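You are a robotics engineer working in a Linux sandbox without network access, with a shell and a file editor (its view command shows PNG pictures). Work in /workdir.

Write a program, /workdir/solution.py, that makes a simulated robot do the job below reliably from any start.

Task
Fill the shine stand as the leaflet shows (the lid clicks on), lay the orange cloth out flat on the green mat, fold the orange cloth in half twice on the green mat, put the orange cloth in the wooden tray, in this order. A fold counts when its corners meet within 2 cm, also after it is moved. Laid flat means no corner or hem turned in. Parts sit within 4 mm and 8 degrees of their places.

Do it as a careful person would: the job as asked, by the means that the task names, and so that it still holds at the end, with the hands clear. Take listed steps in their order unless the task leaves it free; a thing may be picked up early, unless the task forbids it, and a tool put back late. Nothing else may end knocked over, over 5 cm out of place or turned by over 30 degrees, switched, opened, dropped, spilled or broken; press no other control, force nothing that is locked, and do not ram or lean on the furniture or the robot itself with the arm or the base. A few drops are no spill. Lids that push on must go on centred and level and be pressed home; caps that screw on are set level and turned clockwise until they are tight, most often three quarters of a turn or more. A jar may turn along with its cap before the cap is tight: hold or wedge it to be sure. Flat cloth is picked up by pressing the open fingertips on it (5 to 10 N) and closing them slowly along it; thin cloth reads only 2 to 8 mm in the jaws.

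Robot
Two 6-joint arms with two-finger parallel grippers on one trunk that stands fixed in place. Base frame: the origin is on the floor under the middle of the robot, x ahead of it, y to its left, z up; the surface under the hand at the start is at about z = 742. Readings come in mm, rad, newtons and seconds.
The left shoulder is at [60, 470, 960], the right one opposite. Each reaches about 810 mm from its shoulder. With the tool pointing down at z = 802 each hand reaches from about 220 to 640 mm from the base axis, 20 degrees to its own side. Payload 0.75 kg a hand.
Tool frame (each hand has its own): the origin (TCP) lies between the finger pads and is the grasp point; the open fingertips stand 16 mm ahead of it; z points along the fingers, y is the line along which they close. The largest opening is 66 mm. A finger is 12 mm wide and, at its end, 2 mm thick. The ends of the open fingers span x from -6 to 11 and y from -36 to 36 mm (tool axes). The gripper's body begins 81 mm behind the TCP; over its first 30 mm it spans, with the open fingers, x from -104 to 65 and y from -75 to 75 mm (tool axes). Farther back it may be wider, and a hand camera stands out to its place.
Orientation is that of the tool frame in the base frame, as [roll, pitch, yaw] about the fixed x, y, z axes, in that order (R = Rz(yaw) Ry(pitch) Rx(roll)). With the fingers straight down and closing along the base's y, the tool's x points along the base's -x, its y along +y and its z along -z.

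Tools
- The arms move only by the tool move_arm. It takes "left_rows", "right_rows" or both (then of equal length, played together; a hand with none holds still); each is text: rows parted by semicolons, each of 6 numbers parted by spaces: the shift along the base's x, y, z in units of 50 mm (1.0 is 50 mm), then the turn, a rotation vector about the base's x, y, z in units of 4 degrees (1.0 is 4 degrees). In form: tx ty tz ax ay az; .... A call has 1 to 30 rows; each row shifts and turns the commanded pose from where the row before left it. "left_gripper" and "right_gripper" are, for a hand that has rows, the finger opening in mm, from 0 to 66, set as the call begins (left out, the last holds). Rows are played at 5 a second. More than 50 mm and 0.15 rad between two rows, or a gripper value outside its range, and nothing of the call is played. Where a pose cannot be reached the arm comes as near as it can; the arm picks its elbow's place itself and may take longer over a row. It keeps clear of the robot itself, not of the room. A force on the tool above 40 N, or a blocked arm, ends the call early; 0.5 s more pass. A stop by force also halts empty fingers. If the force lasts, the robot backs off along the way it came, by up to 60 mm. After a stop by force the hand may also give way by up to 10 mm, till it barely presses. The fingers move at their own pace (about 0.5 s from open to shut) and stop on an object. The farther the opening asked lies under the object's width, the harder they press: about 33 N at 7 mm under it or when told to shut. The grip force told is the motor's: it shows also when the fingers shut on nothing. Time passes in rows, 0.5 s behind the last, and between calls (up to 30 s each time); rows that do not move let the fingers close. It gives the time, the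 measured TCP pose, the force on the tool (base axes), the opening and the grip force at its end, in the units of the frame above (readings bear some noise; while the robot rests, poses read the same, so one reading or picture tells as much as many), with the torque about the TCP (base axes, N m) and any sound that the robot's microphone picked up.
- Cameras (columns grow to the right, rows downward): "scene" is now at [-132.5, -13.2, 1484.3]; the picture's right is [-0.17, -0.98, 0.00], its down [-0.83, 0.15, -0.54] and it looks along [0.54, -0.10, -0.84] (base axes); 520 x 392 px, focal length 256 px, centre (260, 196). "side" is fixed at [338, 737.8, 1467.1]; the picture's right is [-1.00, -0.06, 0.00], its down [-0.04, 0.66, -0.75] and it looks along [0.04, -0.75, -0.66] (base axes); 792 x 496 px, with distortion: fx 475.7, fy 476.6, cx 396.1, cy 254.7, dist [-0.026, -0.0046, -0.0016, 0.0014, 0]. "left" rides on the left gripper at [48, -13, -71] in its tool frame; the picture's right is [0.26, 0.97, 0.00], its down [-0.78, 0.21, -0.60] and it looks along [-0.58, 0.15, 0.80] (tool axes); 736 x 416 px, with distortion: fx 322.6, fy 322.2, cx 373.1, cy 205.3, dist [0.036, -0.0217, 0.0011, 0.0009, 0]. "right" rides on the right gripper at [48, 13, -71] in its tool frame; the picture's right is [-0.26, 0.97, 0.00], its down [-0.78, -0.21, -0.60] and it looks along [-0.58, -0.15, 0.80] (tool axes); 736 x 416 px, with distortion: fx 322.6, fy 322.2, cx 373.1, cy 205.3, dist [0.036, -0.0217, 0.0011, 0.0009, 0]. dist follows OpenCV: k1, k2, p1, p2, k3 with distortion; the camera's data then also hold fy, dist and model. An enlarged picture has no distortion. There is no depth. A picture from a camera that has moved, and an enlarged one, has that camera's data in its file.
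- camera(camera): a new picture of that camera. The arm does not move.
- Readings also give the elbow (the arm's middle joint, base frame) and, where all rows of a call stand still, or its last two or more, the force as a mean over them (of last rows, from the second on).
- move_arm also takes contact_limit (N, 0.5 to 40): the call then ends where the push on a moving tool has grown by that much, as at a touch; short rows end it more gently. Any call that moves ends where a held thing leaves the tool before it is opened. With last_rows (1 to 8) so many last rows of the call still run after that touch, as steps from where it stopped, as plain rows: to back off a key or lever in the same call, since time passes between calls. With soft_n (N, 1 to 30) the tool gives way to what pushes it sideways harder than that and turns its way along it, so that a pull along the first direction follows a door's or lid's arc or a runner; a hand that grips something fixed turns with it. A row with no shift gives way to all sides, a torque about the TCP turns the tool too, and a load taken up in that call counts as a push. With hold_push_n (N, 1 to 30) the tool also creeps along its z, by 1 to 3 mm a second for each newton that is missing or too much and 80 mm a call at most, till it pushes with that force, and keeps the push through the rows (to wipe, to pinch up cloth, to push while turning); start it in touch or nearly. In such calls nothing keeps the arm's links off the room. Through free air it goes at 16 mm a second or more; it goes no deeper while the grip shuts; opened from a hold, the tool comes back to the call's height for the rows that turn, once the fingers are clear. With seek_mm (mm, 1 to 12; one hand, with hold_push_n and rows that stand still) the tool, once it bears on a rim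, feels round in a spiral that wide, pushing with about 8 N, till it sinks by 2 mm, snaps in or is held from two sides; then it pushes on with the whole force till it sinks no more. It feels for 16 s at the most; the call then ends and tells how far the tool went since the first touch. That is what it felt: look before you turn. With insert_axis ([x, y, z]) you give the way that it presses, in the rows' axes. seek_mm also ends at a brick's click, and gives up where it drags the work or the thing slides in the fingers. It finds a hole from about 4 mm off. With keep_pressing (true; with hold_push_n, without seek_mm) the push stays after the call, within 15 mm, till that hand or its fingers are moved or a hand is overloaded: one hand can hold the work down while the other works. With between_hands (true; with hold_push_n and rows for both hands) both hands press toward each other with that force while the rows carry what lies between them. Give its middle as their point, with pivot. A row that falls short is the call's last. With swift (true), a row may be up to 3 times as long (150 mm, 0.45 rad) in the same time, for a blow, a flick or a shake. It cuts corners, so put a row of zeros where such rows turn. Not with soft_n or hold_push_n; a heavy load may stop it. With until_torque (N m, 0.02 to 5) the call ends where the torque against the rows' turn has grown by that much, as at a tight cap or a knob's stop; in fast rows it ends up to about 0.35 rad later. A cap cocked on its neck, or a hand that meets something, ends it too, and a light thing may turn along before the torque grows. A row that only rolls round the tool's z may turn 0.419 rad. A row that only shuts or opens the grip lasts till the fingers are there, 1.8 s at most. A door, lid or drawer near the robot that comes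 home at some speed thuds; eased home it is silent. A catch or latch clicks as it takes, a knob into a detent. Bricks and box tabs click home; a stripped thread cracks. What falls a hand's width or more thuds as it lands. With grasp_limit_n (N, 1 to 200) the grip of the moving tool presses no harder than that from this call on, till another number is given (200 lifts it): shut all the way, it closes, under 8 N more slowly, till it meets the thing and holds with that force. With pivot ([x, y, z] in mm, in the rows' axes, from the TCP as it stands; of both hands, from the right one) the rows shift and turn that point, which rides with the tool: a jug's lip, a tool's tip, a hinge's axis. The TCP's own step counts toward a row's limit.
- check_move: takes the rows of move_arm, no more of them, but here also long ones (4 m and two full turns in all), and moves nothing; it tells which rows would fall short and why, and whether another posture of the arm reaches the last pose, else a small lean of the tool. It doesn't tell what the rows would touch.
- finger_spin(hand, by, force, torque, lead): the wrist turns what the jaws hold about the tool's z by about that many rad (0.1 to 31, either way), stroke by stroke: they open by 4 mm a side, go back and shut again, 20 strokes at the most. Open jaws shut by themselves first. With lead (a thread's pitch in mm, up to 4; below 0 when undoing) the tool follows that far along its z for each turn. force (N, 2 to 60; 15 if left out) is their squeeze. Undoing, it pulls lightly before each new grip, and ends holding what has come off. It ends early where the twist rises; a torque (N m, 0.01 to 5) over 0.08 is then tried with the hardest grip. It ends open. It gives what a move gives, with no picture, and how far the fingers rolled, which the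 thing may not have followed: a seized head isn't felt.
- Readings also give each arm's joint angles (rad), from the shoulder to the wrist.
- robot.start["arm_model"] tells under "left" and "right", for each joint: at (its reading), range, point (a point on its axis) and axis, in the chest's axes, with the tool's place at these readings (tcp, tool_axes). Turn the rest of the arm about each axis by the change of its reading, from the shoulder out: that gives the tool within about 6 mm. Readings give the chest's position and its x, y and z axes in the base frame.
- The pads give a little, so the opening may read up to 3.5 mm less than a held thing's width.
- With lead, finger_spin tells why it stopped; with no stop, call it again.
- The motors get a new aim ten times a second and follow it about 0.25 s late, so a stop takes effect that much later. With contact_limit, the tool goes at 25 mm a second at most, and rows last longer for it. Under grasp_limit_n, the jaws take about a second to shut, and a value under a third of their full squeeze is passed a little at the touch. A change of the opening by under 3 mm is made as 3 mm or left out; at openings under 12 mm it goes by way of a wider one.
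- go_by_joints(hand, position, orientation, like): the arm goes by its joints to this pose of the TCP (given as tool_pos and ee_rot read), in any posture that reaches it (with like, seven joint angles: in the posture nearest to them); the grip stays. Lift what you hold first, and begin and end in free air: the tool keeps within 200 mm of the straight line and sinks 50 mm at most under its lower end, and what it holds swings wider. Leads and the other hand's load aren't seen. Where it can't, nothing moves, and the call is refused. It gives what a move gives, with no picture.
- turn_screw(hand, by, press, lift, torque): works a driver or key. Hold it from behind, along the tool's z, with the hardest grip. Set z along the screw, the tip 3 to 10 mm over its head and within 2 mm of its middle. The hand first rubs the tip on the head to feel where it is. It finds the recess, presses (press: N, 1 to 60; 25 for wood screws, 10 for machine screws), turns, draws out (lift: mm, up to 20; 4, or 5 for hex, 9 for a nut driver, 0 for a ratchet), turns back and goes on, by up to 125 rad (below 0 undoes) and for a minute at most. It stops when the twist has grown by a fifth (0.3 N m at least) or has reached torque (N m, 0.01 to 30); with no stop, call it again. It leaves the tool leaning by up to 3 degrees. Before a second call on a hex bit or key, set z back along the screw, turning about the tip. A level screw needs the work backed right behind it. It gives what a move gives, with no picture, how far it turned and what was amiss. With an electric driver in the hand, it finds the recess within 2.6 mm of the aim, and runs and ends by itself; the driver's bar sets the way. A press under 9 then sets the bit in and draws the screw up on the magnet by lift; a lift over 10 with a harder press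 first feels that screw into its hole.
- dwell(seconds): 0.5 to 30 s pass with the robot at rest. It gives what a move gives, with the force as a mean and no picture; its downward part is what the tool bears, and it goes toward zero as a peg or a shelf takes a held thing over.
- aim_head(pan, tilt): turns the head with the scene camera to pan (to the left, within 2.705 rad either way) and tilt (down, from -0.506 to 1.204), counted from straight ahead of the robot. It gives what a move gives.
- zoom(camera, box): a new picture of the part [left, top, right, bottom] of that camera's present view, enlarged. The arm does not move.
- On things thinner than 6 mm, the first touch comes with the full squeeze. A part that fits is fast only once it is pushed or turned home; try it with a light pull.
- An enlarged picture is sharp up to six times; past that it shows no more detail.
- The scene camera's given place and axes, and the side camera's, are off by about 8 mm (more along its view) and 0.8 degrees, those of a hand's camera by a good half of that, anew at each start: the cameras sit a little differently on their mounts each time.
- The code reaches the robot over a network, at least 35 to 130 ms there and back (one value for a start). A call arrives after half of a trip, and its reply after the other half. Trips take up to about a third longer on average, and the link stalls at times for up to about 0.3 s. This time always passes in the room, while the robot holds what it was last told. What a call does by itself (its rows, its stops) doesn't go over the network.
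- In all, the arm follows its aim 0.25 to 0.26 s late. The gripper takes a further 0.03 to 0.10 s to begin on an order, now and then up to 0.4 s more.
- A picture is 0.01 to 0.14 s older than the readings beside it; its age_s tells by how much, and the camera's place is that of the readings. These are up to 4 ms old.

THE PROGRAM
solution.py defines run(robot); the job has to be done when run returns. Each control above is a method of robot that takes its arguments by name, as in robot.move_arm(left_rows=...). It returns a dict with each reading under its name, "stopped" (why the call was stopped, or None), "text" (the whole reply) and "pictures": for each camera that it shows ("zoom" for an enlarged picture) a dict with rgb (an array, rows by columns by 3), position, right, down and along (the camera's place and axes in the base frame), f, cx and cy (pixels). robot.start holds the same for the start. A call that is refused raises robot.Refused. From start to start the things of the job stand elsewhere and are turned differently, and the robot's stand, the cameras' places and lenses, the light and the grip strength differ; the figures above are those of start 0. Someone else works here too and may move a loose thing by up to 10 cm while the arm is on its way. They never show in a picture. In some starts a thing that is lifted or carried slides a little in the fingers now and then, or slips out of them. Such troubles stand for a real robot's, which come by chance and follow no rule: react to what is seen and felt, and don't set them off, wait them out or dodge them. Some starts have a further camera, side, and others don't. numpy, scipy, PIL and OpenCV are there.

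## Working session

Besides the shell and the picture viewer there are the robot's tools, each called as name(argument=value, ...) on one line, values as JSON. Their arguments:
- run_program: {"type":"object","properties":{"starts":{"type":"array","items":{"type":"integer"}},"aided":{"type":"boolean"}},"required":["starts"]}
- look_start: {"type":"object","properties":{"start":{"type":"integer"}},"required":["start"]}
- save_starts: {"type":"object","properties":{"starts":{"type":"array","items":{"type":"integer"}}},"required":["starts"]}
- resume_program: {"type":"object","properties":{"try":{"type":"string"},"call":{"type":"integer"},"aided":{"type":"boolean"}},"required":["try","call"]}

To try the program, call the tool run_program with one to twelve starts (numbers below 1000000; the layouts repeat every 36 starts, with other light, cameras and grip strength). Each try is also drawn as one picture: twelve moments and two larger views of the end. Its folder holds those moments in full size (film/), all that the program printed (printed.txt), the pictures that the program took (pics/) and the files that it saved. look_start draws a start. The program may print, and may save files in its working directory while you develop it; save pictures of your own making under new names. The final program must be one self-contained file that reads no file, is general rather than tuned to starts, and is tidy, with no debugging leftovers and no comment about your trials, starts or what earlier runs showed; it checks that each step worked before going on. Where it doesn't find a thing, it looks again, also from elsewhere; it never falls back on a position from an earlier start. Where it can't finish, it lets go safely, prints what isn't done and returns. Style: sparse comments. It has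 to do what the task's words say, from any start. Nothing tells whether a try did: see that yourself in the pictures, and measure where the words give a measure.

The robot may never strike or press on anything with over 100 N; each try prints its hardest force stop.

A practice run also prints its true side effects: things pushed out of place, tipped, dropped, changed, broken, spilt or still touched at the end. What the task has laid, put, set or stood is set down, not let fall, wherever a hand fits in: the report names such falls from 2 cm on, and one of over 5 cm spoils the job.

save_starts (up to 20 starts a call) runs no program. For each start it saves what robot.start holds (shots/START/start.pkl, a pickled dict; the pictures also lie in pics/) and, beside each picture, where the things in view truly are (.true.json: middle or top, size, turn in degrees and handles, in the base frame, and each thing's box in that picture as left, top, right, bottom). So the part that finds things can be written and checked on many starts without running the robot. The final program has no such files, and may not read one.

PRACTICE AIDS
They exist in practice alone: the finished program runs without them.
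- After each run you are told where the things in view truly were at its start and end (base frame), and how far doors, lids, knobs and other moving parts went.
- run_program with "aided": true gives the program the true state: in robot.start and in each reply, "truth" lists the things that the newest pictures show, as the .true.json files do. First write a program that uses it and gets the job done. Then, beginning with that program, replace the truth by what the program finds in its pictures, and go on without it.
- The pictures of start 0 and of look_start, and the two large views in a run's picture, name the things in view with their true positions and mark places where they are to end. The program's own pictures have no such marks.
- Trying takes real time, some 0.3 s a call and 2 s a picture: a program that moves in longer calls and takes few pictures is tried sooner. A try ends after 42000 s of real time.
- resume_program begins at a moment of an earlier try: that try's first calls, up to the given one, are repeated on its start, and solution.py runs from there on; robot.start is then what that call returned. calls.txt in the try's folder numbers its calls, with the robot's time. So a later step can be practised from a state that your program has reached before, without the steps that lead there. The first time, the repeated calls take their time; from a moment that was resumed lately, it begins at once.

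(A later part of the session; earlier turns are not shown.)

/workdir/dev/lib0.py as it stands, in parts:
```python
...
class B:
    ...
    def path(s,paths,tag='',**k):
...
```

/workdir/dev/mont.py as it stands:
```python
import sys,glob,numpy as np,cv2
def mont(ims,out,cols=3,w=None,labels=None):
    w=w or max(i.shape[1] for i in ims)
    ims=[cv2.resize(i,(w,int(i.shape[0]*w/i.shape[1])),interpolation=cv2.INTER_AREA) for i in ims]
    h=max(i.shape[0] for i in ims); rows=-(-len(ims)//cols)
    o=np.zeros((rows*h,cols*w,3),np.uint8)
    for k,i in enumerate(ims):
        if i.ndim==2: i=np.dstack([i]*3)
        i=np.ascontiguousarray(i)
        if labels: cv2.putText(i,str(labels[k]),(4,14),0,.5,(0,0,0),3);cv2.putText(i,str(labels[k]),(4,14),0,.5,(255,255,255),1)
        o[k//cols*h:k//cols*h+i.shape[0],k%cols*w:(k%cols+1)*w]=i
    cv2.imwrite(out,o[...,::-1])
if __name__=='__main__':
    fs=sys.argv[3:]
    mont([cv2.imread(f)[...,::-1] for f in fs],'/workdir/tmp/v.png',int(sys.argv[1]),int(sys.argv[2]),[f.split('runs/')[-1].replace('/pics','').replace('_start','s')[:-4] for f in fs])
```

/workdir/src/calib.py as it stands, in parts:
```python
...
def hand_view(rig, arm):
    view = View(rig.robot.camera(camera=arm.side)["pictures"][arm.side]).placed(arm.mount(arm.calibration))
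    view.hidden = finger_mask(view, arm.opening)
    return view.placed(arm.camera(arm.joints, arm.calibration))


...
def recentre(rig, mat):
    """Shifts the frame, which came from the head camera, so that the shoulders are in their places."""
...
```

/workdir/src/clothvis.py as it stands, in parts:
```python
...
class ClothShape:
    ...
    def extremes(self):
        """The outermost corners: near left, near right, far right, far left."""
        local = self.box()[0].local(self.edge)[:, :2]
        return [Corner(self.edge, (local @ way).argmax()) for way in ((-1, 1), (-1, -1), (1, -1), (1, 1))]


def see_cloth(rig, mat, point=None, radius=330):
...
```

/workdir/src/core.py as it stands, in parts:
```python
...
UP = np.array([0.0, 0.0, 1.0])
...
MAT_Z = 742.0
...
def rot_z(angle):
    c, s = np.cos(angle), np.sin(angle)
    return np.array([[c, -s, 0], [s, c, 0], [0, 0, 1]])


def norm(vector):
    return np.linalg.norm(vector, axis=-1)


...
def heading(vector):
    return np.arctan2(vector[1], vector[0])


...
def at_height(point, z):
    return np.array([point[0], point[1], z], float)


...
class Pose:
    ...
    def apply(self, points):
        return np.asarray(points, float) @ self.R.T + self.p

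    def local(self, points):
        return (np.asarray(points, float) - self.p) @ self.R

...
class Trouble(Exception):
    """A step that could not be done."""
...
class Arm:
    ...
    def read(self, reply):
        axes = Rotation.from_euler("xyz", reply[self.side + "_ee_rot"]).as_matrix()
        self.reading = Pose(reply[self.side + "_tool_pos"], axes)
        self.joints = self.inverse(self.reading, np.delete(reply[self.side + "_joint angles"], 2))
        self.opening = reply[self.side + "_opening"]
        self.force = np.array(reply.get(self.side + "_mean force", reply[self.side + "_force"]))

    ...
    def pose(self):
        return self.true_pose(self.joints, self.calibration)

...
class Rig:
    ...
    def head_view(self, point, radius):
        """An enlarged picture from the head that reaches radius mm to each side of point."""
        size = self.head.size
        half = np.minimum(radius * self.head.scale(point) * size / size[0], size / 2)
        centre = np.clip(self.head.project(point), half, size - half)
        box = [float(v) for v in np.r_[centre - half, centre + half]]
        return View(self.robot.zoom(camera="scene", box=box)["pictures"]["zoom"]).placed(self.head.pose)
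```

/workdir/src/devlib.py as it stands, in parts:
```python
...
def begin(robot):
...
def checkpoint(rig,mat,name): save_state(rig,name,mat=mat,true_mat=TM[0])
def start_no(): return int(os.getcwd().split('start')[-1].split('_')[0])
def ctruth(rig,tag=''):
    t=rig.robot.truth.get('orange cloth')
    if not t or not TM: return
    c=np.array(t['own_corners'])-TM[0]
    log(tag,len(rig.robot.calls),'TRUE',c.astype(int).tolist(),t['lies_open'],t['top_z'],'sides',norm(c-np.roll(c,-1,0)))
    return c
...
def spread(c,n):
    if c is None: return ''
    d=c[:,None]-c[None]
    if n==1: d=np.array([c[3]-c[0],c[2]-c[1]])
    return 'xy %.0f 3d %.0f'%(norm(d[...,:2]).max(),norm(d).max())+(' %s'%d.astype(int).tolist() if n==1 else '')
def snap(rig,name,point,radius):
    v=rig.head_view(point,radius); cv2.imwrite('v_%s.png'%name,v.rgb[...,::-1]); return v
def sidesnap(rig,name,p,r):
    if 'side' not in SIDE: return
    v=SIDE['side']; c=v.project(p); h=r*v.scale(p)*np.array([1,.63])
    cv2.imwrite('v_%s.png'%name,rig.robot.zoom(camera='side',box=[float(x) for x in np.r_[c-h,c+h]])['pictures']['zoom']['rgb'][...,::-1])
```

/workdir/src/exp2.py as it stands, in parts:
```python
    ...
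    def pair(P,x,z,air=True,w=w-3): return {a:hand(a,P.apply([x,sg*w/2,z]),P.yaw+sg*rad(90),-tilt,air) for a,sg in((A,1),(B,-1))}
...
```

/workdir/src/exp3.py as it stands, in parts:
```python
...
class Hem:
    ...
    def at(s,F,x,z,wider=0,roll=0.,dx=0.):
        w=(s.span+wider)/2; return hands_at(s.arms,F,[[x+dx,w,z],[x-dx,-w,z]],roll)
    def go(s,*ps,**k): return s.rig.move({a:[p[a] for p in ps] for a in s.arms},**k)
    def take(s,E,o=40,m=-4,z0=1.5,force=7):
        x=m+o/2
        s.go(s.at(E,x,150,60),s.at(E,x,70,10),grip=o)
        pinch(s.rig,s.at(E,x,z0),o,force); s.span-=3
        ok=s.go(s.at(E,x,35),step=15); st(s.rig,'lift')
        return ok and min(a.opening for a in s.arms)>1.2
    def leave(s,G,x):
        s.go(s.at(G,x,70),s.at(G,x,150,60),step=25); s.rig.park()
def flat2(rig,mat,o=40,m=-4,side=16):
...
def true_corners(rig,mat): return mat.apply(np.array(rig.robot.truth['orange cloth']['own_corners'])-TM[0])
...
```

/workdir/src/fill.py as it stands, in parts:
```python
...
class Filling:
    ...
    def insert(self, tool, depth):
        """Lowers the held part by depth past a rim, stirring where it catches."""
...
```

```bash
cd /workdir && for n in 1 2 3 4 8 12; do echo "== $n"; grep -E "TRUE|RESULT|TEXT|STOP" runs/027_start$n/log.txt | cut -c1-150; done; python3 dev/mont.py 4 480 runs/027_start{1,2,3}/v_{flat,apex1,over1,fold1}.png runs/027_start{4,8,12}/v_fold1.png runs/027_start12/v_flat.png
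```

```text
== 1
TEXT close 16 gap 999 body -9
TEXT close 17 gap 999 body -9
flat 20 TRUE [[159, 138, 2], [156, -152, 1], [-193, -166, 1], [-192, 125, 1]] 0.98 753.0 sides [290.  349.3 291.  351.2]
apex 29 TRUE [[-100, 98, 1], [-95, -195, 1], [80, -213, 146], [83, 75, 143]] 0.6 907.0 sides [293.  228.  288.  232.8]
over 31 TRUE [[-102, 99, 1], [-95, -195, 1], [-58, -191, 18], [-63, 95, 15]] 0.5 775.0 sides [294.1  40.9 286.1  41.6]
fold1 36 TRUE [[-111, 104, 1], [-106, -191, 1], [-105, -190, 10], [-68, 95, 1]] 0.49 766.0 sides [295.    9.1 287.5  43.9]
RESULT fold1 low xy 44 3d 44 [[43, -9, 0], [1, 1, 9]]
== 2
flat 21 TRUE [[159, 146, 2], [157, -147, 1], [-190, -158, 1], [-190, 131, 1]] 0.99 754.0 sides [293.  347.2 289.  349.3]
apex 31 TRUE [[-151, 93, 1], [-152, -197, 1], [29, -209, 148], [35, 75, 144]] 0.6 908.0 sides [290.  233.5 284.1 235.3]
over 33 TRUE [[-151, 93, 1], [-152, -197, 1], [-113, -195, 19], [-113, 89, 17]] 0.5 776.0 sides [290.   43.  284.   41.4]
fold1 38 TRUE [[-151, 94, 1], [-152, -197, 1], [-145, -192, 6], [-124, 93, 3]] 0.5 765.0 sides [291.    9.9 285.8  27.1]
RESULT fold1 air xy 27 3d 27 [[27, -1, 2], [7, 5, 5]]
== 3
flat 20 TRUE [[158, 146, 2], [157, -146, 1], [-193, -160, 2], [-193, 133, 1]] 1.0 752.0 sides [292.  350.3 293.  351.2]
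apex 29 TRUE [[-156, 101, 1], [-161, -192, 1], [25, -205, 148], [30, 80, 144]] 0.61 909.0 sides [293.  237.4 285.1 235.6]
over 31 TRUE [[-156, 101, 1], [-161, -193, 1], [-123, -190, 18], [-118, 95, 17]] 0.5 774.0 sides [294.   41.7 285.   41.7]
fold1 37 TRUE [[-156, 103, 1], [-163, -190, 1], [-158, -185, 3], [-128, 96, 2]] 0.48 769.0 sides [293.1   7.3 282.6  28.9]
RESULT fold1 sweep xy 29 3d 29 [[28, -7, 1], [5, 5, 2]]
== 4
flat 21 TRUE [[157, 146, 2], [157, -146, 1], [-194, -159, 1], [-192, 131, 1]] 0.99 754.0 sides [292.  351.2 290.  349.3]
apex 31 TRUE [[-142, 89, 1], [-176, -191, 1], [32, -209, 147], [34, 75, 140]] 0.57 904.0 sides [282.1 254.8 284.1 224.7]
over 33 TRUE [[-142, 90, 1], [-177, -191, 1], [-138, -199, 17], [-107, 81, 19]] 0.46 779.0 sides [283.2  42.9 281.7  40.4]
fold1 38 TRUE [[-153, 88, 2], [-193, -190, 1], [-159, -199, 3], [-122, 85, 1]] 0.45 766.0 sides [280.9  35.2 286.4  31.2]
RESULT fold1 low xy 35 3d 35 [[31, -3, -1], [34, -9, 2]]
== 8
flat 20 TRUE [[155, 208, 2], [157, -84, 1], [-193, -100, 1], [-197, 194, 1]] 0.99 752.0 sides [292.  350.4 294.  352.3]
apex 29 TRUE [[-171, 184, 2], [-159, -104, 1], [19, -118, 145], [22, 169, 143]] 0.6 906.0 sides [288.3 229.4 287.  239.5]
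over 31 TRUE [[-168, 185, 2], [-159, -104, 1], [-122, -102, 18], [-133, 185, 17]] 0.49 774.0 sides [289.1  40.8 287.2  38.1]
fold1 37 TRUE [[-166, 185, 2], [-156, -106, 1], [-142, -103, 3], [-142, 188, 1]] 0.48 766.0 sides [291.2  14.5 291.   24.2]
RESULT fold1 sweep xy 24 3d 24 [[24, 3, -1], [14, 3, 2]]
== 12
flat 22 TRUE [[148, 197, 2], [130, -94, 1], [-193, -97, 2], [-195, 197, 3]] 0.95 758.0 sides [291.6 323.  294.  343. ]
apex 31 TRUE [[-200, 177, 1], [-212, -117, 1], [-20, -111, 150], [-16, 174, 146]] 0.58 909.0 sides [294.2 243.1 285.1 234.3]
over 33 TRUE [[-201, 176, 1], [-212, -117, 1], [-176, -115, 19], [-162, 171, 18]] 0.48 774.0 sides [293.2  40.3 286.3  42.8]
fold1 38 TRUE [[-202, 176, 1], [-212, -117, 1], [-182, -121, 5], [-181, 170, 3]] 0.48 763.0 sides [293.2  30.5 291.   21.9]
RESULT fold1 air xy 30 3d 31 [[21, -6, 2], [30, -4, 4]]
```

View /workdir/tmp/v.png

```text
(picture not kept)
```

```bash
cd /workdir
cat >> src/exp3.py <<'E'
def handsnap(rig,name,arm):
    v=hand_view(rig,arm); cv2.imwrite('v_%s.png'%name,v.rgb[...,::-1]); return v
def flip(rig,mat,H,E,length,xf,idx,tag,o=40,m=-4,z0=1.5,h=16,wide=24,low=9,over=0,dy=0,brush=14):
    if not H.take(E,o,m,z0): raise Trouble('pinch')
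    d=o+m; r=length/2-d-6; T=r+7; xh=xf-(length-d)+.43*T; x0=m+o/2
    H.go(H.at(E,(x0+xh)/2,T*.7),H.at(E,xh,T),H.at(E,xf-d-r,T),step=20,rest=2)
    for a in H.arms: handsnap(rig,tag+'apex'+a.side[0],a)
    ctruth(rig,'apex'); c=true_corners(rig,mat)
    if len(idx)==2: G=Pose(at_height((c[idx[0]]+c[idx[1]])/2,MAT_Z),rot_z(heading(c[idx[0]]-c[idx[1]])-np.pi/2))@Pose([over-d,dy,0])
    else: G=E@Pose([E.local(c[idx[0]])[0]+over-d,E.local(c[idx[0]])[1]-H.corner+dy,0])
    H.go(H.at(G,-.6*r,.8*T),H.at(G,-.3*r,.56*T),H.at(G,-.09*r,.3*T),H.at(G,0,h),step=15); st(rig,'over')
    sidesnap(rig,tag+'over',H.arms[0].aim.p-UP*20,90); ctruth(rig,'over')
    H.go(H.at(G,0,h),grip=wide,rows=1)
    H.go(H.at(G,wide/2+d/2,h),H.at(G,wide/2+d-4,low),H.at(G,wide/2+d+brush,low),step=8)
    G=G@Pose([d,0,0]); H.go(H.at(G,wide/2+brush,50),step=15)
    sidesnap(rig,tag+'brushed',G.apply([0,H.span/2,10]),90); log('RESULT',tag,'brushed',spread(ctruth(rig,tag),3-len(idx)))
    return G
def f1(rig,mat,s,side=16,**k):
    L,R=rig.arms; nl,nr,fr,fl=[c.p for c in s.extremes()]; E=Pose((nl+nr)/2,rot_z(heading(nl-nr)-np.pi/2))
    H=Hem(rig,(L,R),norm(nl-nr)-2*side)
    return H,flip(rig,mat,H,E,350,520-E.p[0],(0,1),'f1',**k)
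def result(rig,mat,tag,p,n,r=200):
    s=see_cloth(rig,mat,p,r); cv2.imwrite('v_%s.png'%tag,s.view.rgb[...,::-1]); log('RESULT',tag,spread(ctruth(rig,tag),n)); return s
E
cat > solution.py <<'E'
import sys; sys.path.insert(0,'/workdir/src')
from exp3 import *
def run(robot):
    rig,mat=begin(robot); n=start_no()
    s=flat2(rig,mat); checkpoint(rig,mat,'flat')
    H,G=f1(rig,mat,s,**{2:{},3:dict(o=66,m=2),4:dict(side=50),0:dict(o=60,m=-4),10:{},11:dict(o=28,m=-4)}[n])
    def show(tag): sidesnap(rig,tag,G.apply([0,H.span/2,10]),90); rig.head_view(G.p,200); log('RESULT',tag,spread(ctruth(rig,tag),1))
    if n==2:
        for x,f,t in ((-8,8,20),(-18,20,10)):
            H.go(H.at(G,-30,40),grip=0,rest=2); H.go(H.at(G,-30,9),H.at(G,x,8),H.at(G,x,3),step=6,free=False); H.go(H.at(G,x,3),rows=3,push=-UP*f)
            show('iron%d'%f); rig.robot.dwell(seconds=t); H.go(H.at(G,x,60),step=10,rest=3); show('ironed%d'%f)
    if n==10:
        H.go(H.at(G,-50,40),grip=36,rest=2); H.go(H.at(G,-50,9),H.at(G,-23,8),H.at(G,-23,3),step=6,free=False); H.go(H.at(G,-23,3),rows=2,push=-UP*7)
        H.go(H.at(G,-23,3),rows=2,push=-UP*7,grip=0); st(rig,'crimp'); show('crimp')
        H.go(H.at(G,-23,3),rows=2,push=-UP*3,grip=44); H.go(H.at(G,-23,60),step=10,rest=3); show('crimped')
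    H.leave(G,0); result(rig,mat,'fold1',G.apply([-85,0,0]),1); checkpoint(rig,mat,'fold1')
E
```

```text
(no output)
```

run_program(starts=[0,2,3,4,10,11], aided=true)

```text
start 0: the program ran to its end; ended at 64 s after 39 calls; force stops 0; side effects: none; picture: runs/028_start0/film.png
truly, at the start (base frame, mm): small wax tin middle [300.0, 303.0, 754.0], turned -103.0 degrees; white lotion bottle middle [324.0, 372.0, 775.0], turned -62.0 degrees; red shine brush middle [318.0, 179.0, 755.0], turned 57.0 degrees; dauber middle [405.0, 330.0, 797.0], turned -90.0 degrees; blue tin lid middle [480.0, 353.0, 745.0], turned -23.0 degrees; orange cloth middle [514.0, -100.0, 753.0], its own corners [[633.0, -42.0, 745.0], [636.0, -200.0, 743.0], [414.0, -211.0, 743.0], [396.0, 55.0, 743.0]], 52% lying open; green mat top [495.0, -100.0, 742.0], turned -90.0 degrees; wooden tray top [465.0, -450.0, 745.0], turned -90.0 degrees; steel shank middle [355.0, 450.0, 762.0], turned 0.0 degrees
truly, at the end (base frame, mm): small wax tin middle [300.0, 303.0, 754.0], turned -103.0 degrees; white lotion bottle middle [324.0, 372.0, 775.0], turned -62.0 degrees; red shine brush middle [318.0, 179.0, 755.0], turned 57.0 degrees; dauber middle [405.0, 330.0, 797.0], turned -90.0 degrees; blue tin lid middle [480.0, 353.0, 745.0], turned -23.0 degrees; orange cloth middle [444.0, -110.0, 745.0], its own corners [[524.0, 44.0, 744.0], [531.0, -246.0, 744.0], [523.0, -244.0, 756.0], [498.0, 41.0, 755.0]], 47% lying open; green mat top [495.0, -100.0, 742.0], turned -90.0 degrees; wooden tray top [465.0, -450.0, 745.0], turned -90.0 degrees; steel shank middle [355.0, 450.0, 762.0], turned 0.0 degrees; pale heel lift middle [355.0, 541.0, 763.0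], turned -90.0 degrees; cork filler middle [460.0, 450.0, 762.0], turned 0.0 degrees; dark heel lift middle [355.0, 636.0, 763.0], turned -90.0 degrees; dark heel lift middle [460.0, 541.0, 763.0], turned -90.0 degrees; wooden tray middle [465.0, -450.0, 753.0], turned -90.0 degrees; pale heel lift middle [460.0, 636.0, 763.0], turned -90.0 degrees; steel toe plate middle [566.0, 538.0, 761.0], turned -90.0 degrees

start 2: the program ran to its end; ended at 111 s after 58 calls; force stops 0; side effects: none; picture: runs/028_start2/film.png
truly, at the start (base frame, mm): small wax tin middle [346.0, 220.0, 754.0], turned -91.0 degrees; white lotion bottle middle [277.0, 337.0, 775.0], turned 16.0 degrees; red shine brush middle [412.0, 205.0, 755.0], turned -93.0 degrees; dauber middle [405.0, 330.0, 797.0], turned -90.0 degrees; blue tin lid middle [487.0, 374.0, 745.0], turned 3.0 degrees; orange cloth middle [465.0, -57.0, 753.0], its own corners [[538.0, 55.0, 744.0], [622.0, -76.0, 743.0], [438.0, -206.0, 743.0], [276.0, 5.0, 743.0]], 52% lying open; green mat top [495.0, -100.0, 742.0], turned -90.0 degrees; wooden tray top [465.0, -450.0, 745.0], turned -90.0 degrees; steel shank middle [355.0, 450.0, 762.0], turned 0.0 degrees; cork filler middle [460.0, 450.0, 762.0], turned 0.0 degrees
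truly, at the end (base frame, mm): small wax tin middle [346.0, 220.0, 754.0], turned -91.0 degrees; white lotion bottle middle [277.0, 337.0, 775.0], turned 16.0 degrees; red shine brush middle [412.0, 205.0, 755.0], turned -93.0 degrees; dauber middle [405.0, 330.0, 797.0], turned -90.0 degrees; blue tin lid middle [487.0, 374.0, 745.0], turned 3.0 degrees; orange cloth middle [458.0, -102.0, 744.0], its own corners [[548.0, 48.0, 744.0], [528.0, -250.0, 743.0], [548.0, -246.0, 751.0], [540.0, 52.0, 756.0]], 52% lying open; green mat top [495.0, -100.0, 742.0], turned -90.0 degrees; wooden tray top [465.0, -450.0, 745.0], turned -90.0 degrees; steel shank middle [355.0, 450.0, 762.0], turned 0.0 degrees; pale heel lift middle [355.0, 541.0, 763.0], turned -90.0 degrees; cork filler middle [460.0, 450.0, 762.0], turned 0.0 degrees; dark heel lift middle [355.0, 636.0, 763.0], turned -90.0 degrees; dark heel lift middle [460.0, 541.0, 763.0], turned -90.0 degrees; wooden tray middle [465.0, -450.0, 753.0], turned -90.0 degrees; pale heel lift middle [460.0, 636.0, 763.0], turned -90.0 degrees; steel toe plate middle [566.0, 538.0, 761.0], turned -90.0 degrees

start 3: the program ran to its end; ended at 65 s after 38 calls; force stops 0; side effects: none; picture: runs/028_start3/film.png
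truly, at the start (base frame, mm): small wax tin middle [305.0, 183.0, 754.0], turned 148.0 degrees; white lotion bottle middle [502.0, 366.0, 775.0], turned 154.0 degrees; red shine brush middle [406.0, 233.0, 755.0], turned -81.0 degrees; dauber middle [405.0, 330.0, 797.0], turned -90.0 degrees; blue tin lid middle [332.0, 305.0, 745.0], turned -2.0 degrees; orange cloth middle [461.0, -102.0, 753.0], its own corners [[550.0, -2.0, 744.0], [613.0, -147.0, 743.0], [410.0, -242.0, 743.0], [287.0, -8.0, 743.0]], 52% lying open; green mat top [495.0, -100.0, 742.0], turned -90.0 degrees; wooden tray top [465.0, -450.0, 745.0], turned -90.0 degrees; steel shank middle [355.0, 450.0, 762.0], turned 0.0 degrees; cork filler middle [460.0, 450.0, 762.0], turned 0.0 degrees; pale heel lift middle [355.0, 541.0, 763.0], turned -90.0 degrees; dark heel lift middle [460.0, 541.0, 763.0], turned -90.0 degrees
truly, at the end (base frame, mm): small wax tin middle [305.0, 183.0, 754.0], turned 148.0 degrees; white lotion bottle middle [502.0, 366.0, 775.0], turned 154.0 degrees; red shine brush middle [406.0, 233.0, 755.0], turned -81.0 degrees; dauber middle [405.0, 330.0, 797.0], turned -90.0 degrees; blue tin lid middle [332.0, 305.0, 745.0], turned -2.0 degrees; orange cloth middle [439.0, -106.0, 745.0], its own corners [[524.0, 44.0, 744.0], [520.0, -246.0, 743.0], [455.0, -248.0, 746.0], [442.0, 47.0, 747.0]], 45% lying open; green mat top [495.0, -100.0, 742.0], turned -90.0 degrees; wooden tray top [465.0, -450.0, 745.0], turned -90.0 degrees; steel shank middle [355.0, 450.0, 762.0], turned 0.0 degrees; pale heel lift middle [355.0, 541.0, 763.0], turned -90.0 degrees; dark heel lift middle [355.0, 636.0, 763.0], turned -90.0 degrees; cork filler middle [460.0, 450.0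, 762.0], turned 0.0 degrees; dark heel lift middle [460.0, 541.0, 763.0], turned -90.0 degrees; wooden tray middle [465.0, -450.0, 753.0], turned -90.0 degrees; pale heel lift middle [460.0, 636.0, 763.0], turned -90.0 degrees; steel toe plate middle [566.0, 538.0, 761.0], turned -90.0 degrees

start 4: the program ran to its end; ended at 73 s after 42 calls; force stops 0; side effects: none; picture: runs/028_start4/film.png
truly, at the start (base frame, mm): small wax tin middle [480.0, 358.0, 754.0], turned 55.0 degrees; white lotion bottle middle [297.0, 305.0, 775.0], turned -129.0 degrees; red shine brush middle [370.0, 193.0, 755.0], turned 87.0 degrees; dauber middle [405.0, 330.0, 797.0], turned -90.0 degrees; blue tin lid middle [298.0, 380.0, 745.0], turned 7.0 degrees; orange cloth middle [519.0, -73.0, 753.0], its own corners [[587.0, 42.0, 745.0], [676.0, -89.0, 743.0], [500.0, -219.0, 743.0], [331.0, -14.0, 743.0]], 52% lying open; green mat top [495.0, -100.0, 742.0], turned -90.0 degrees; wooden tray top [465.0, -450.0, 745.0], turned -90.0 degrees; cork filler middle [460.0, 450.0, 762.0], turned 0.0 degrees; steel shank middle [355.0, 450.0, 762.0], turned 0.0 degrees; dark heel lift middle [460.0, 541.0, 763.0], turned -90.0 degrees; pale heel lift middle [355.0, 541.0, 763.0], turned -90.0 degrees; steel toe plate middle [566.0, 538.0, 761.0], turned -90.0 degrees
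truly, at the end (base frame, mm): small wax tin middle [480.0, 358.0, 754.0], turned 55.0 degrees; white lotion bottle middle [297.0, 305.0, 775.0], turned -129.0 degrees; red shine brush middle [370.0, 193.0, 755.0], turned 87.0 degrees; dauber middle [405.0, 330.0, 797.0], turned -90.0 degrees; blue tin lid middle [298.0, 380.0, 745.0], turned 7.0 degrees; orange cloth middle [458.0, -106.0, 745.0], its own corners [[550.0, 40.0, 743.0], [528.0, -249.0, 743.0], [549.0, -233.0, 753.0], [537.0, 44.0, 759.0]], 51% lying open; green mat top [495.0, -100.0, 742.0], turned -90.0 degrees; wooden tray top [465.0, -450.0, 745.0], turned -90.0 degrees; steel shank middle [355.0, 450.0, 762.0], turned 0.0 degrees; pale heel lift middle [355.0, 541.0, 763.0], turned -90.0 degrees; dark heel lift middle [355.0, 636.0, 763.0], turned -90.0 degrees; cork filler middle [460.0, 450.0, 762.0], turned 0.0 degrees; dark heel lift middle [460.0, 541.0, 763.0], turned -90.0 degrees; wooden tray middle [465.0, -450.0, 753.0], turned -90.0 degrees; pale heel lift middle [460.0, 636.0, 763.0], turned -90.0 degrees; steel toe plate middle [566.0, 538.0, 761.0], turned -90.0 degrees

start 10: the program ran to its end; ended at 82 s after 48 calls; force stops 0; side effects: none; picture: runs/028_start10/film.png
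truly, at the start (base frame, mm): small wax tin middle [313.0, 166.0, 754.0], turned 143.0 degrees; white lotion bottle middle [367.0, 384.0, 775.0], turned 167.0 degrees; red shine brush middle [405.0, 229.0, 755.0], turned -80.0 degrees; dauber middle [405.0, 330.0, 797.0], turned -90.0 degrees; blue tin lid middle [320.0, 289.0, 745.0], turned -137.0 degrees; orange cloth middle [512.0, -76.0, 753.0], its own corners [[587.0, 34.0, 743.0], [668.0, -104.0, 743.0], [482.0, -224.0, 743.0], [328.0, -9.0, 745.0]], 52% lying open; green mat top [495.0, -100.0, 742.0], turned -90.0 degrees; wooden tray top [465.0, -450.0, 745.0], turned -90.0 degrees; steel shank middle [355.0, 450.0, 762.0], turned 0.0 degrees; cork filler middle [460.0, 450.0, 762.0], turned 0.0 degrees
truly, at the end (base frame, mm): small wax tin middle [313.0, 166.0, 754.0], turned 143.0 degrees; white lotion bottle middle [367.0, 384.0, 775.0], turned 167.0 degrees; red shine brush middle [405.0, 229.0, 755.0], turned -80.0 degrees; dauber middle [405.0, 330.0, 797.0], turned -90.0 degrees; blue tin lid middle [320.0, 289.0, 745.0], turned -137.0 degrees; orange cloth middle [482.0, -109.0, 744.0], its own corners [[563.0, 42.0, 743.0], [566.0, -251.0, 743.0], [585.0, -238.0, 752.0], [546.0, 42.0, 755.0]], 53% lying open; green mat top [495.0, -100.0, 742.0], turned -90.0 degrees; wooden tray top [465.0, -450.0, 745.0], turned -90.0 degrees; steel shank middle [355.0, 450.0, 762.0], turned 0.0 degrees; pale heel lift middle [355.0, 541.0, 763.0], turned -90.0 degrees; cork filler middle [460.0, 450.0, 762.0], turned 0.0 degrees; dark heel lift middle [355.0, 636.0, 763.0], turned -90.0 degrees; dark heel lift middle [460.0, 541.0, 763.0], turned -90.0 degrees; wooden tray middle [465.0, -450.0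, 753.0], turned -90.0 degrees; pale heel lift middle [460.0, 636.0, 763.0], turned -90.0 degrees; steel toe plate middle [566.0, 538.0, 761.0], turned -90.0 degrees

start 11: the program ran to its end; ended at 64 s after 40 calls; force stops 0; side effects: none; picture: runs/028_start11/film.png
truly, at the start (base frame, mm): small wax tin middle [325.0, 147.0, 754.0], turned -152.0 degrees; white lotion bottle middle [306.0, 364.0, 775.0], turned -131.0 degrees; red shine brush middle [414.0, 207.0, 755.0], turned -83.0 degrees; dauber middle [405.0, 330.0, 797.0], turned -90.0 degrees; blue tin lid middle [334.0, 255.0, 745.0], turned 135.0 degrees; orange cloth middle [540.0, -94.0, 752.0], its own corners [[645.0, -12.0, 744.0], [682.0, -166.0, 743.0], [461.0, -225.0, 743.0], [384.0, 28.0, 743.0]], 53% lying open; green mat top [495.0, -100.0, 742.0], turned -90.0 degrees; wooden tray top [465.0, -450.0, 745.0], turned -90.0 degrees; steel shank middle [355.0, 450.0, 762.0], turned 0.0 degrees; cork filler middle [460.0, 450.0, 762.0], turned 0.0 degrees; pale heel lift middle [355.0, 541.0, 763.0], turned -90.0 degrees; dark heel lift middle [460.0, 541.0, 763.0], turned -90.0 degrees
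truly, at the end (base frame, mm): small wax tin middle [325.0, 147.0, 754.0], turned -152.0 degrees; white lotion bottle middle [306.0, 364.0, 775.0], turned -131.0 degrees; red shine brush middle [414.0, 207.0, 755.0], turned -83.0 degrees; dauber middle [405.0, 330.0, 797.0], turned -90.0 degrees; blue tin lid middle [334.0, 255.0, 745.0], turned 135.0 degrees; orange cloth middle [441.0, -124.0, 745.0], its own corners [[521.0, 27.0, 743.0], [513.0, -263.0, 748.0], [516.0, -258.0, 771.0], [515.0, 25.0, 760.0]], 51% lying open; green mat top [495.0, -100.0, 742.0], turned -90.0 degrees; wooden tray top [465.0, -450.0, 745.0], turned -90.0 degrees; steel shank middle [355.0, 450.0, 762.0], turned 0.0 degrees; pale heel lift middle [355.0, 541.0, 763.0], turned -90.0 degrees; cork filler middle [460.0, 450.0, 762.0], turned 0.0 degrees; dark heel lift middle [355.0, 636.0, 763.0], turned -90.0 degrees; dark heel lift middle [460.0, 541.0, 763.0], turned -90.0 degrees; wooden tray middle [465.0, -450.0, 753.0], turned -90.0 degrees; pale heel lift middle [460.0, 636.0, 763.0], turned -90.0 degrees; steel toe plate middle [566.0, 538.0, 761.0], turned -90.0 degrees
```

```bash
cd /workdir && for n in 0 2 3 4 10 11; do echo "== $n"; grep -E "RESULT|TEXT|STOP|^flat|^over.*TRUE|lift|crimp " runs/028_start$n/log.txt | cut -c1-150; done; ls runs/028_start*/v_*brushed.png
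```

```text
== 0
lift 13 l 2.3 1.0 2.2 F0 0 -4 o2.3 r 2.8 0.4 -0.5 F-1 0 -3 o2.3
flat 21 TRUE [[159, 135, 2], [157, -156, 2], [-193, -170, 1], [-192, 122, 1]] 0.99 752.0 sides [291.  350.3 292.  351.2]
lift 27 l 0.1 -0.2 -2.3 F1 0 -3 o2.0 r 2.8 1.7 2.2 F-1 -1 -3 o2.0
over 32 TRUE [[29, 144, 2], [36, -146, 2], [-22, -141, 26], [-29, 129, 18]] 0.47 782.0 sides [290.1  63.  270.2  62. ]
RESULT f1 brushed xy 26 3d 28 [[-26, -3, 11], [-8, 2, 12]]
RESULT fold1 xy 26 3d 28 [[-26, -3, 11], [-8, 2, 12]]
== 2
lift 14 l 0.5 -0.7 -0.8 F0 0 -3 o2.4 r 0.8 2.0 1.2 F0 0 -3 o2.4
flat 22 TRUE [[159, 147, 2], [158, -145, 1], [-190, -159, 1], [-192, 131, 1]] 0.99 753.0 sides [292.  348.3 290.  351.4]
lift 28 l -0.3 0.1 -1.3 F0 1 -3 o2.4 r 2.9 0.4 1.0 F0 -1 -4 o2.4
over 33 TRUE [[45, 142, 2], [38, -148, 1], [0, -145, 14], [9, 140, 17]] 0.48 778.0 sides [290.1  40.3 285.2  39.1]
RESULT f1 brushed xy 21 3d 23 [[-10, 3, 13], [20, 6, 9]]
RESULT iron8 xy 21 3d 23 [[-5, 4, 8], [20, 5, 10]]
RESULT ironed8 xy 20 3d 22 [[-9, 3, 13], [20, 4, 8]]
RESULT iron20 xy 17 3d 25 [[-15, 3, 20], [16, 5, 15]]
RESULT ironed20 xy 20 3d 22 [[-8, 4, 12], [20, 4, 8]]
RESULT fold1 xy 20 3d 22 [[-8, 4, 12], [20, 4, 8]]
== 3
lift 12 l 0.4 -0.7 -0.8 F1 1 -3 o2.4 r 0.3 0.7 -0.1 F0 -1 -3 o2.4
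flat 20 TRUE [[159, 145, 2], [156, -147, 1], [-189, -157, 2], [-191, 133, 1]] 0.99 754.0 sides [292.  345.1 290.  350.2]
lift 26 l -0.4 -2.0 0.6 F0 0 -3 o3.9 r 1.2 1.0 -0.0 F0 0 -3 o3.6
over 31 TRUE [[29, 144, 2], [25, -146, 1], [-43, -141, 15], [-50, 139, 4]] 0.45 776.0 sides [290.   69.6 280.3  79.2]
RESULT f1 brushed xy 82 3d 82 [[-82, 3, 3], [-65, -2, 3]]
RESULT fold1 xy 82 3d 82 [[-82, 3, 3], [-65, -2, 3]]
== 4
lift 14 l -0.4 -0.3 2.6 F2 -4 -2 o2.4 r 0.3 -3.4 -2.2 F1 0 -4 o2.4
flat 22 TRUE [[156, 146, 2], [154, -145, 1], [-196, -156, 1], [-192, 132, 1]] 0.98 754.0 sides [291.  350.2 288.  348.3]
lift 30 l 0.6 1.5 -2.0 F0 0 -3 o2.6 r 1.9 1.0 2.0 F1 0 -5 o2.4
over 35 TRUE [[41, 141, 1], [34, -147, 1], [-7, -124, 37], [-5, 137, 4]] 0.48 785.0 sides [288.1  59.2 263.1  46.3]
RESULT f1 brushed xy 26 3d 28 [[-13, 4, 16], [21, 16, 10]]
RESULT fold1 xy 26 3d 28 [[-13, 4, 16], [21, 16, 10]]
== 10
lift 12 l 1.0 0.1 0.1 F1 0 -3 o1.9 r 0.3 3.3 0.8 F2 1 -2 o2.1
flat 20 TRUE [[150, 154, 1], [158, -138, 1], [-192, -161, 1], [-202, 117, 2]] 0.98 756.0 sides [292.1 350.8 278.2 353.9]
lift 26 l 0.6 -0.8 0.9 F2 1 -3 o2.3 r 2.4 1.7 2.2 F0 0 -3 o2.1
over 31 TRUE [[44, 141, 1], [40, -150, 1], [5, -143, 14], [6, 136, 22]] 0.48 774.0 sides [291.   38.  279.1  43.7]
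RESULT f1 brushed xy 19 3d 28 [[-18, 1, 10], [13, 14, 21]]
crimp 39 l -0.7 -1.1 -1.0 F3 -3 12 o5.2 r 0.7 -1.1 -1.7 F4 2 10 o0.0
crimp 41 TRUE [[67, 140, 2], [49, -154, 1], [61, -146, 20], [36, 138, 13]] 0.49 762.0 sides [294.6  23.9 285.2  33. ]
RESULT crimp xy 31 3d 33 [[-31, -2, 11], [12, 8, 19]]
RESULT crimped xy 23 3d 25 [[-17, 0, 12], [19, 13, 9]]
RESULT fold1 xy 23 3d 25 [[-17, 0, 12], [19, 13, 9]]
== 11
lift 14 l 3.4 1.3 1.5 F2 -2 -2 o2.4 r 1.9 1.3 1.9 F1 0 -3 o2.1
flat 22 TRUE [[158, 134, 2], [156, -156, 6], [-196, -170, 1], [-191, 123, 1]] 0.99 755.0 sides [290.  352.3 293.  349.2]
lift 28 l 1.5 0.0 0.2 F0 0 -2 o2.1 r 1.1 1.4 1.0 F-1 0 -3 o1.8
over 33 TRUE [[26, 127, 1], [18, -163, 6], [-16, -136, 4], [2, 128, 8]] 0.46 772.0 sides [290.2  43.5 264.6  25. ]
RESULT f1 brushed xy 6 3d 24 [[-6, -2, 17], [3, 5, 23]]
RESULT fold1 xy 6 3d 24 [[-6, -2, 17], [3, 5, 23]]
runs/028_start0/v_f1brushed.png
runs/028_start10/v_f1brushed.png
runs/028_start11/v_f1brushed.png
runs/028_start2/v_f1brushed.png
runs/028_start3/v_f1brushed.png
runs/028_start4/v_f1brushed.png
```

```bash
cd /workdir && python3 dev/mont.py 4 480 runs/028_start2/v_{f1over,f1brushed,iron8,fold1}.png runs/028_start0/v_{f1over,f1brushed,fold1}.png runs/028_start2/v_f1apexl.png runs/028_start11/v_{f1over,f1brushed,fold1}.png runs/028_start2/v_f1apexr.png runs/028_start3/v_{f1over,f1brushed}.png runs/028_start10/v_{crimp,crimped}.png
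```

```text
(no output)
```

View /workdir/tmp/v.png

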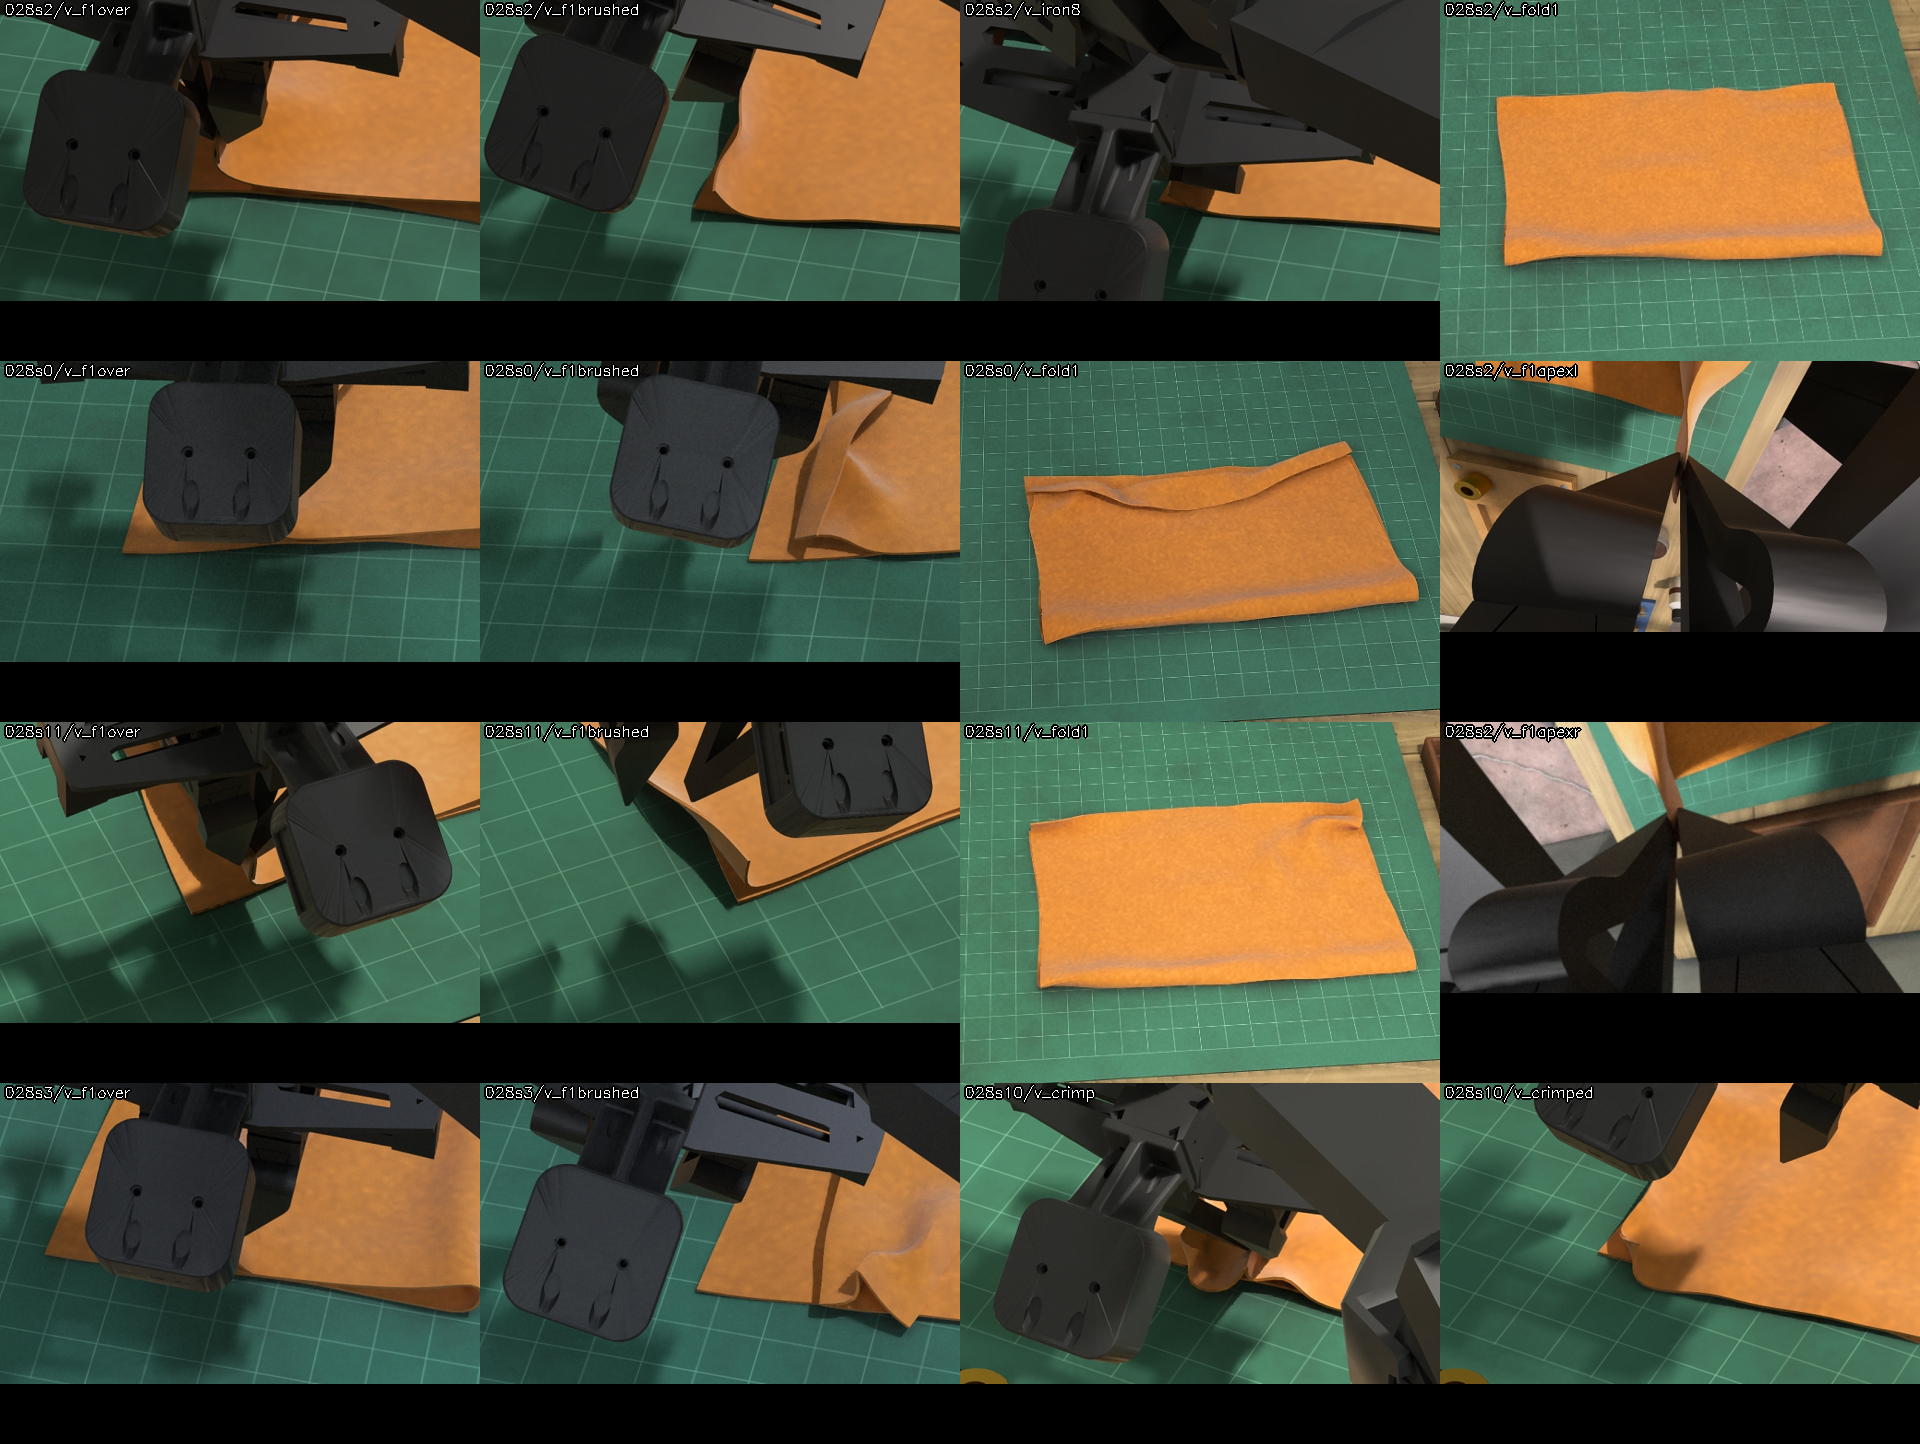

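```bash
cd /workdir
python3 - <<'E'
p='/workdir/src/exp3.py'; s=open(p).read()
a=s.index("    sidesnap(rig,tag+'over'"); b=s.index("def f1(")
s=s[:a]+"    return G@Pose([d,0,0])\n"+s[b:]
s=s.replace("    for a in H.arms: handsnap(rig,tag+'apex'+a.side[0],a)\n","    snap(rig,tag+'apex',E.apply([xf-60,0,0]),230)\n")
s+='''
def trace(rig,mat,H,G,tag,order=(3,0,2,1)):
    rig.head_view(G.p,220); c=G.local(true_corners(rig,mat)); f=[G.local(a.pose.apply(FINGERTIP))-[a.opening/2,0,0] for a in H.arms]
    F=lambda v:'%4.0f%4.0f'%(v[0],v[2])
    log('TR %-7s'%tag,'f',F(f[0]),' top',F(c[order[0]]),' bot',F(c[order[1]]),' | f',F(f[1]),' top',F(c[order[2]]),' bot',F(c[order[3]]))
'''
open(p,'w').write(s)
E
cat > solution.py <<'E'
import sys; sys.path.insert(0,'/workdir/src')
from exp3 import *
def run(robot):
    rig,mat=begin(robot); n=start_no()
    s=flat2(rig,mat); checkpoint(rig,mat,'flat')
    h,path={2:(16,[(-42,18),(-34,18),(-26,18),(-18,18),(-12,16),(-7,11),(-5,4)]),
            3:(7,[(-42,12),(-34,13),(-26,17),(-18,18),(-12,16),(-7,11),(-5,4)]),
            4:(28,[(-42,9),(-34,9),(-26,11),(-18,14),(-12,13),(-7,9),(-5,4)]),
            0:(12,[(-42,9),(-34,9),(-26,9),(-18,9),(-12,9),(-7,8),(-5,4)])}[n]
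    H,G=f1(rig,mat,s,h=h); T=lambda t:trace(rig,mat,H,G,t)
    T('over'); handsnap(rig,'a',rig.right); H.go(H.at(G,-36,h),grip=50,rows=2); T('open'); handsnap(rig,'b',rig.right)
    H.go(H.at(G,-36,70),step=15); T('free'); sidesnap(rig,'c',G.apply([-20,H.span/2,10]),70); handsnap(rig,'d',rig.right)
    H.go(H.at(G,-36,path[0][1]),step=15)
    for x,z in path: H.go(H.at(G,x+25,z),step=6,free=False); T('step')
    H.go(H.at(G,x+25,z-1),rows=2,push=-UP*4); T('press')
    H.go(H.at(G,x+25,60),step=10); T('end')
    H.leave(G,0); result(rig,mat,'fold1',G.apply([-85,0,0]),1); checkpoint(rig,mat,'fold1')
E
```

```text
(no output)
```

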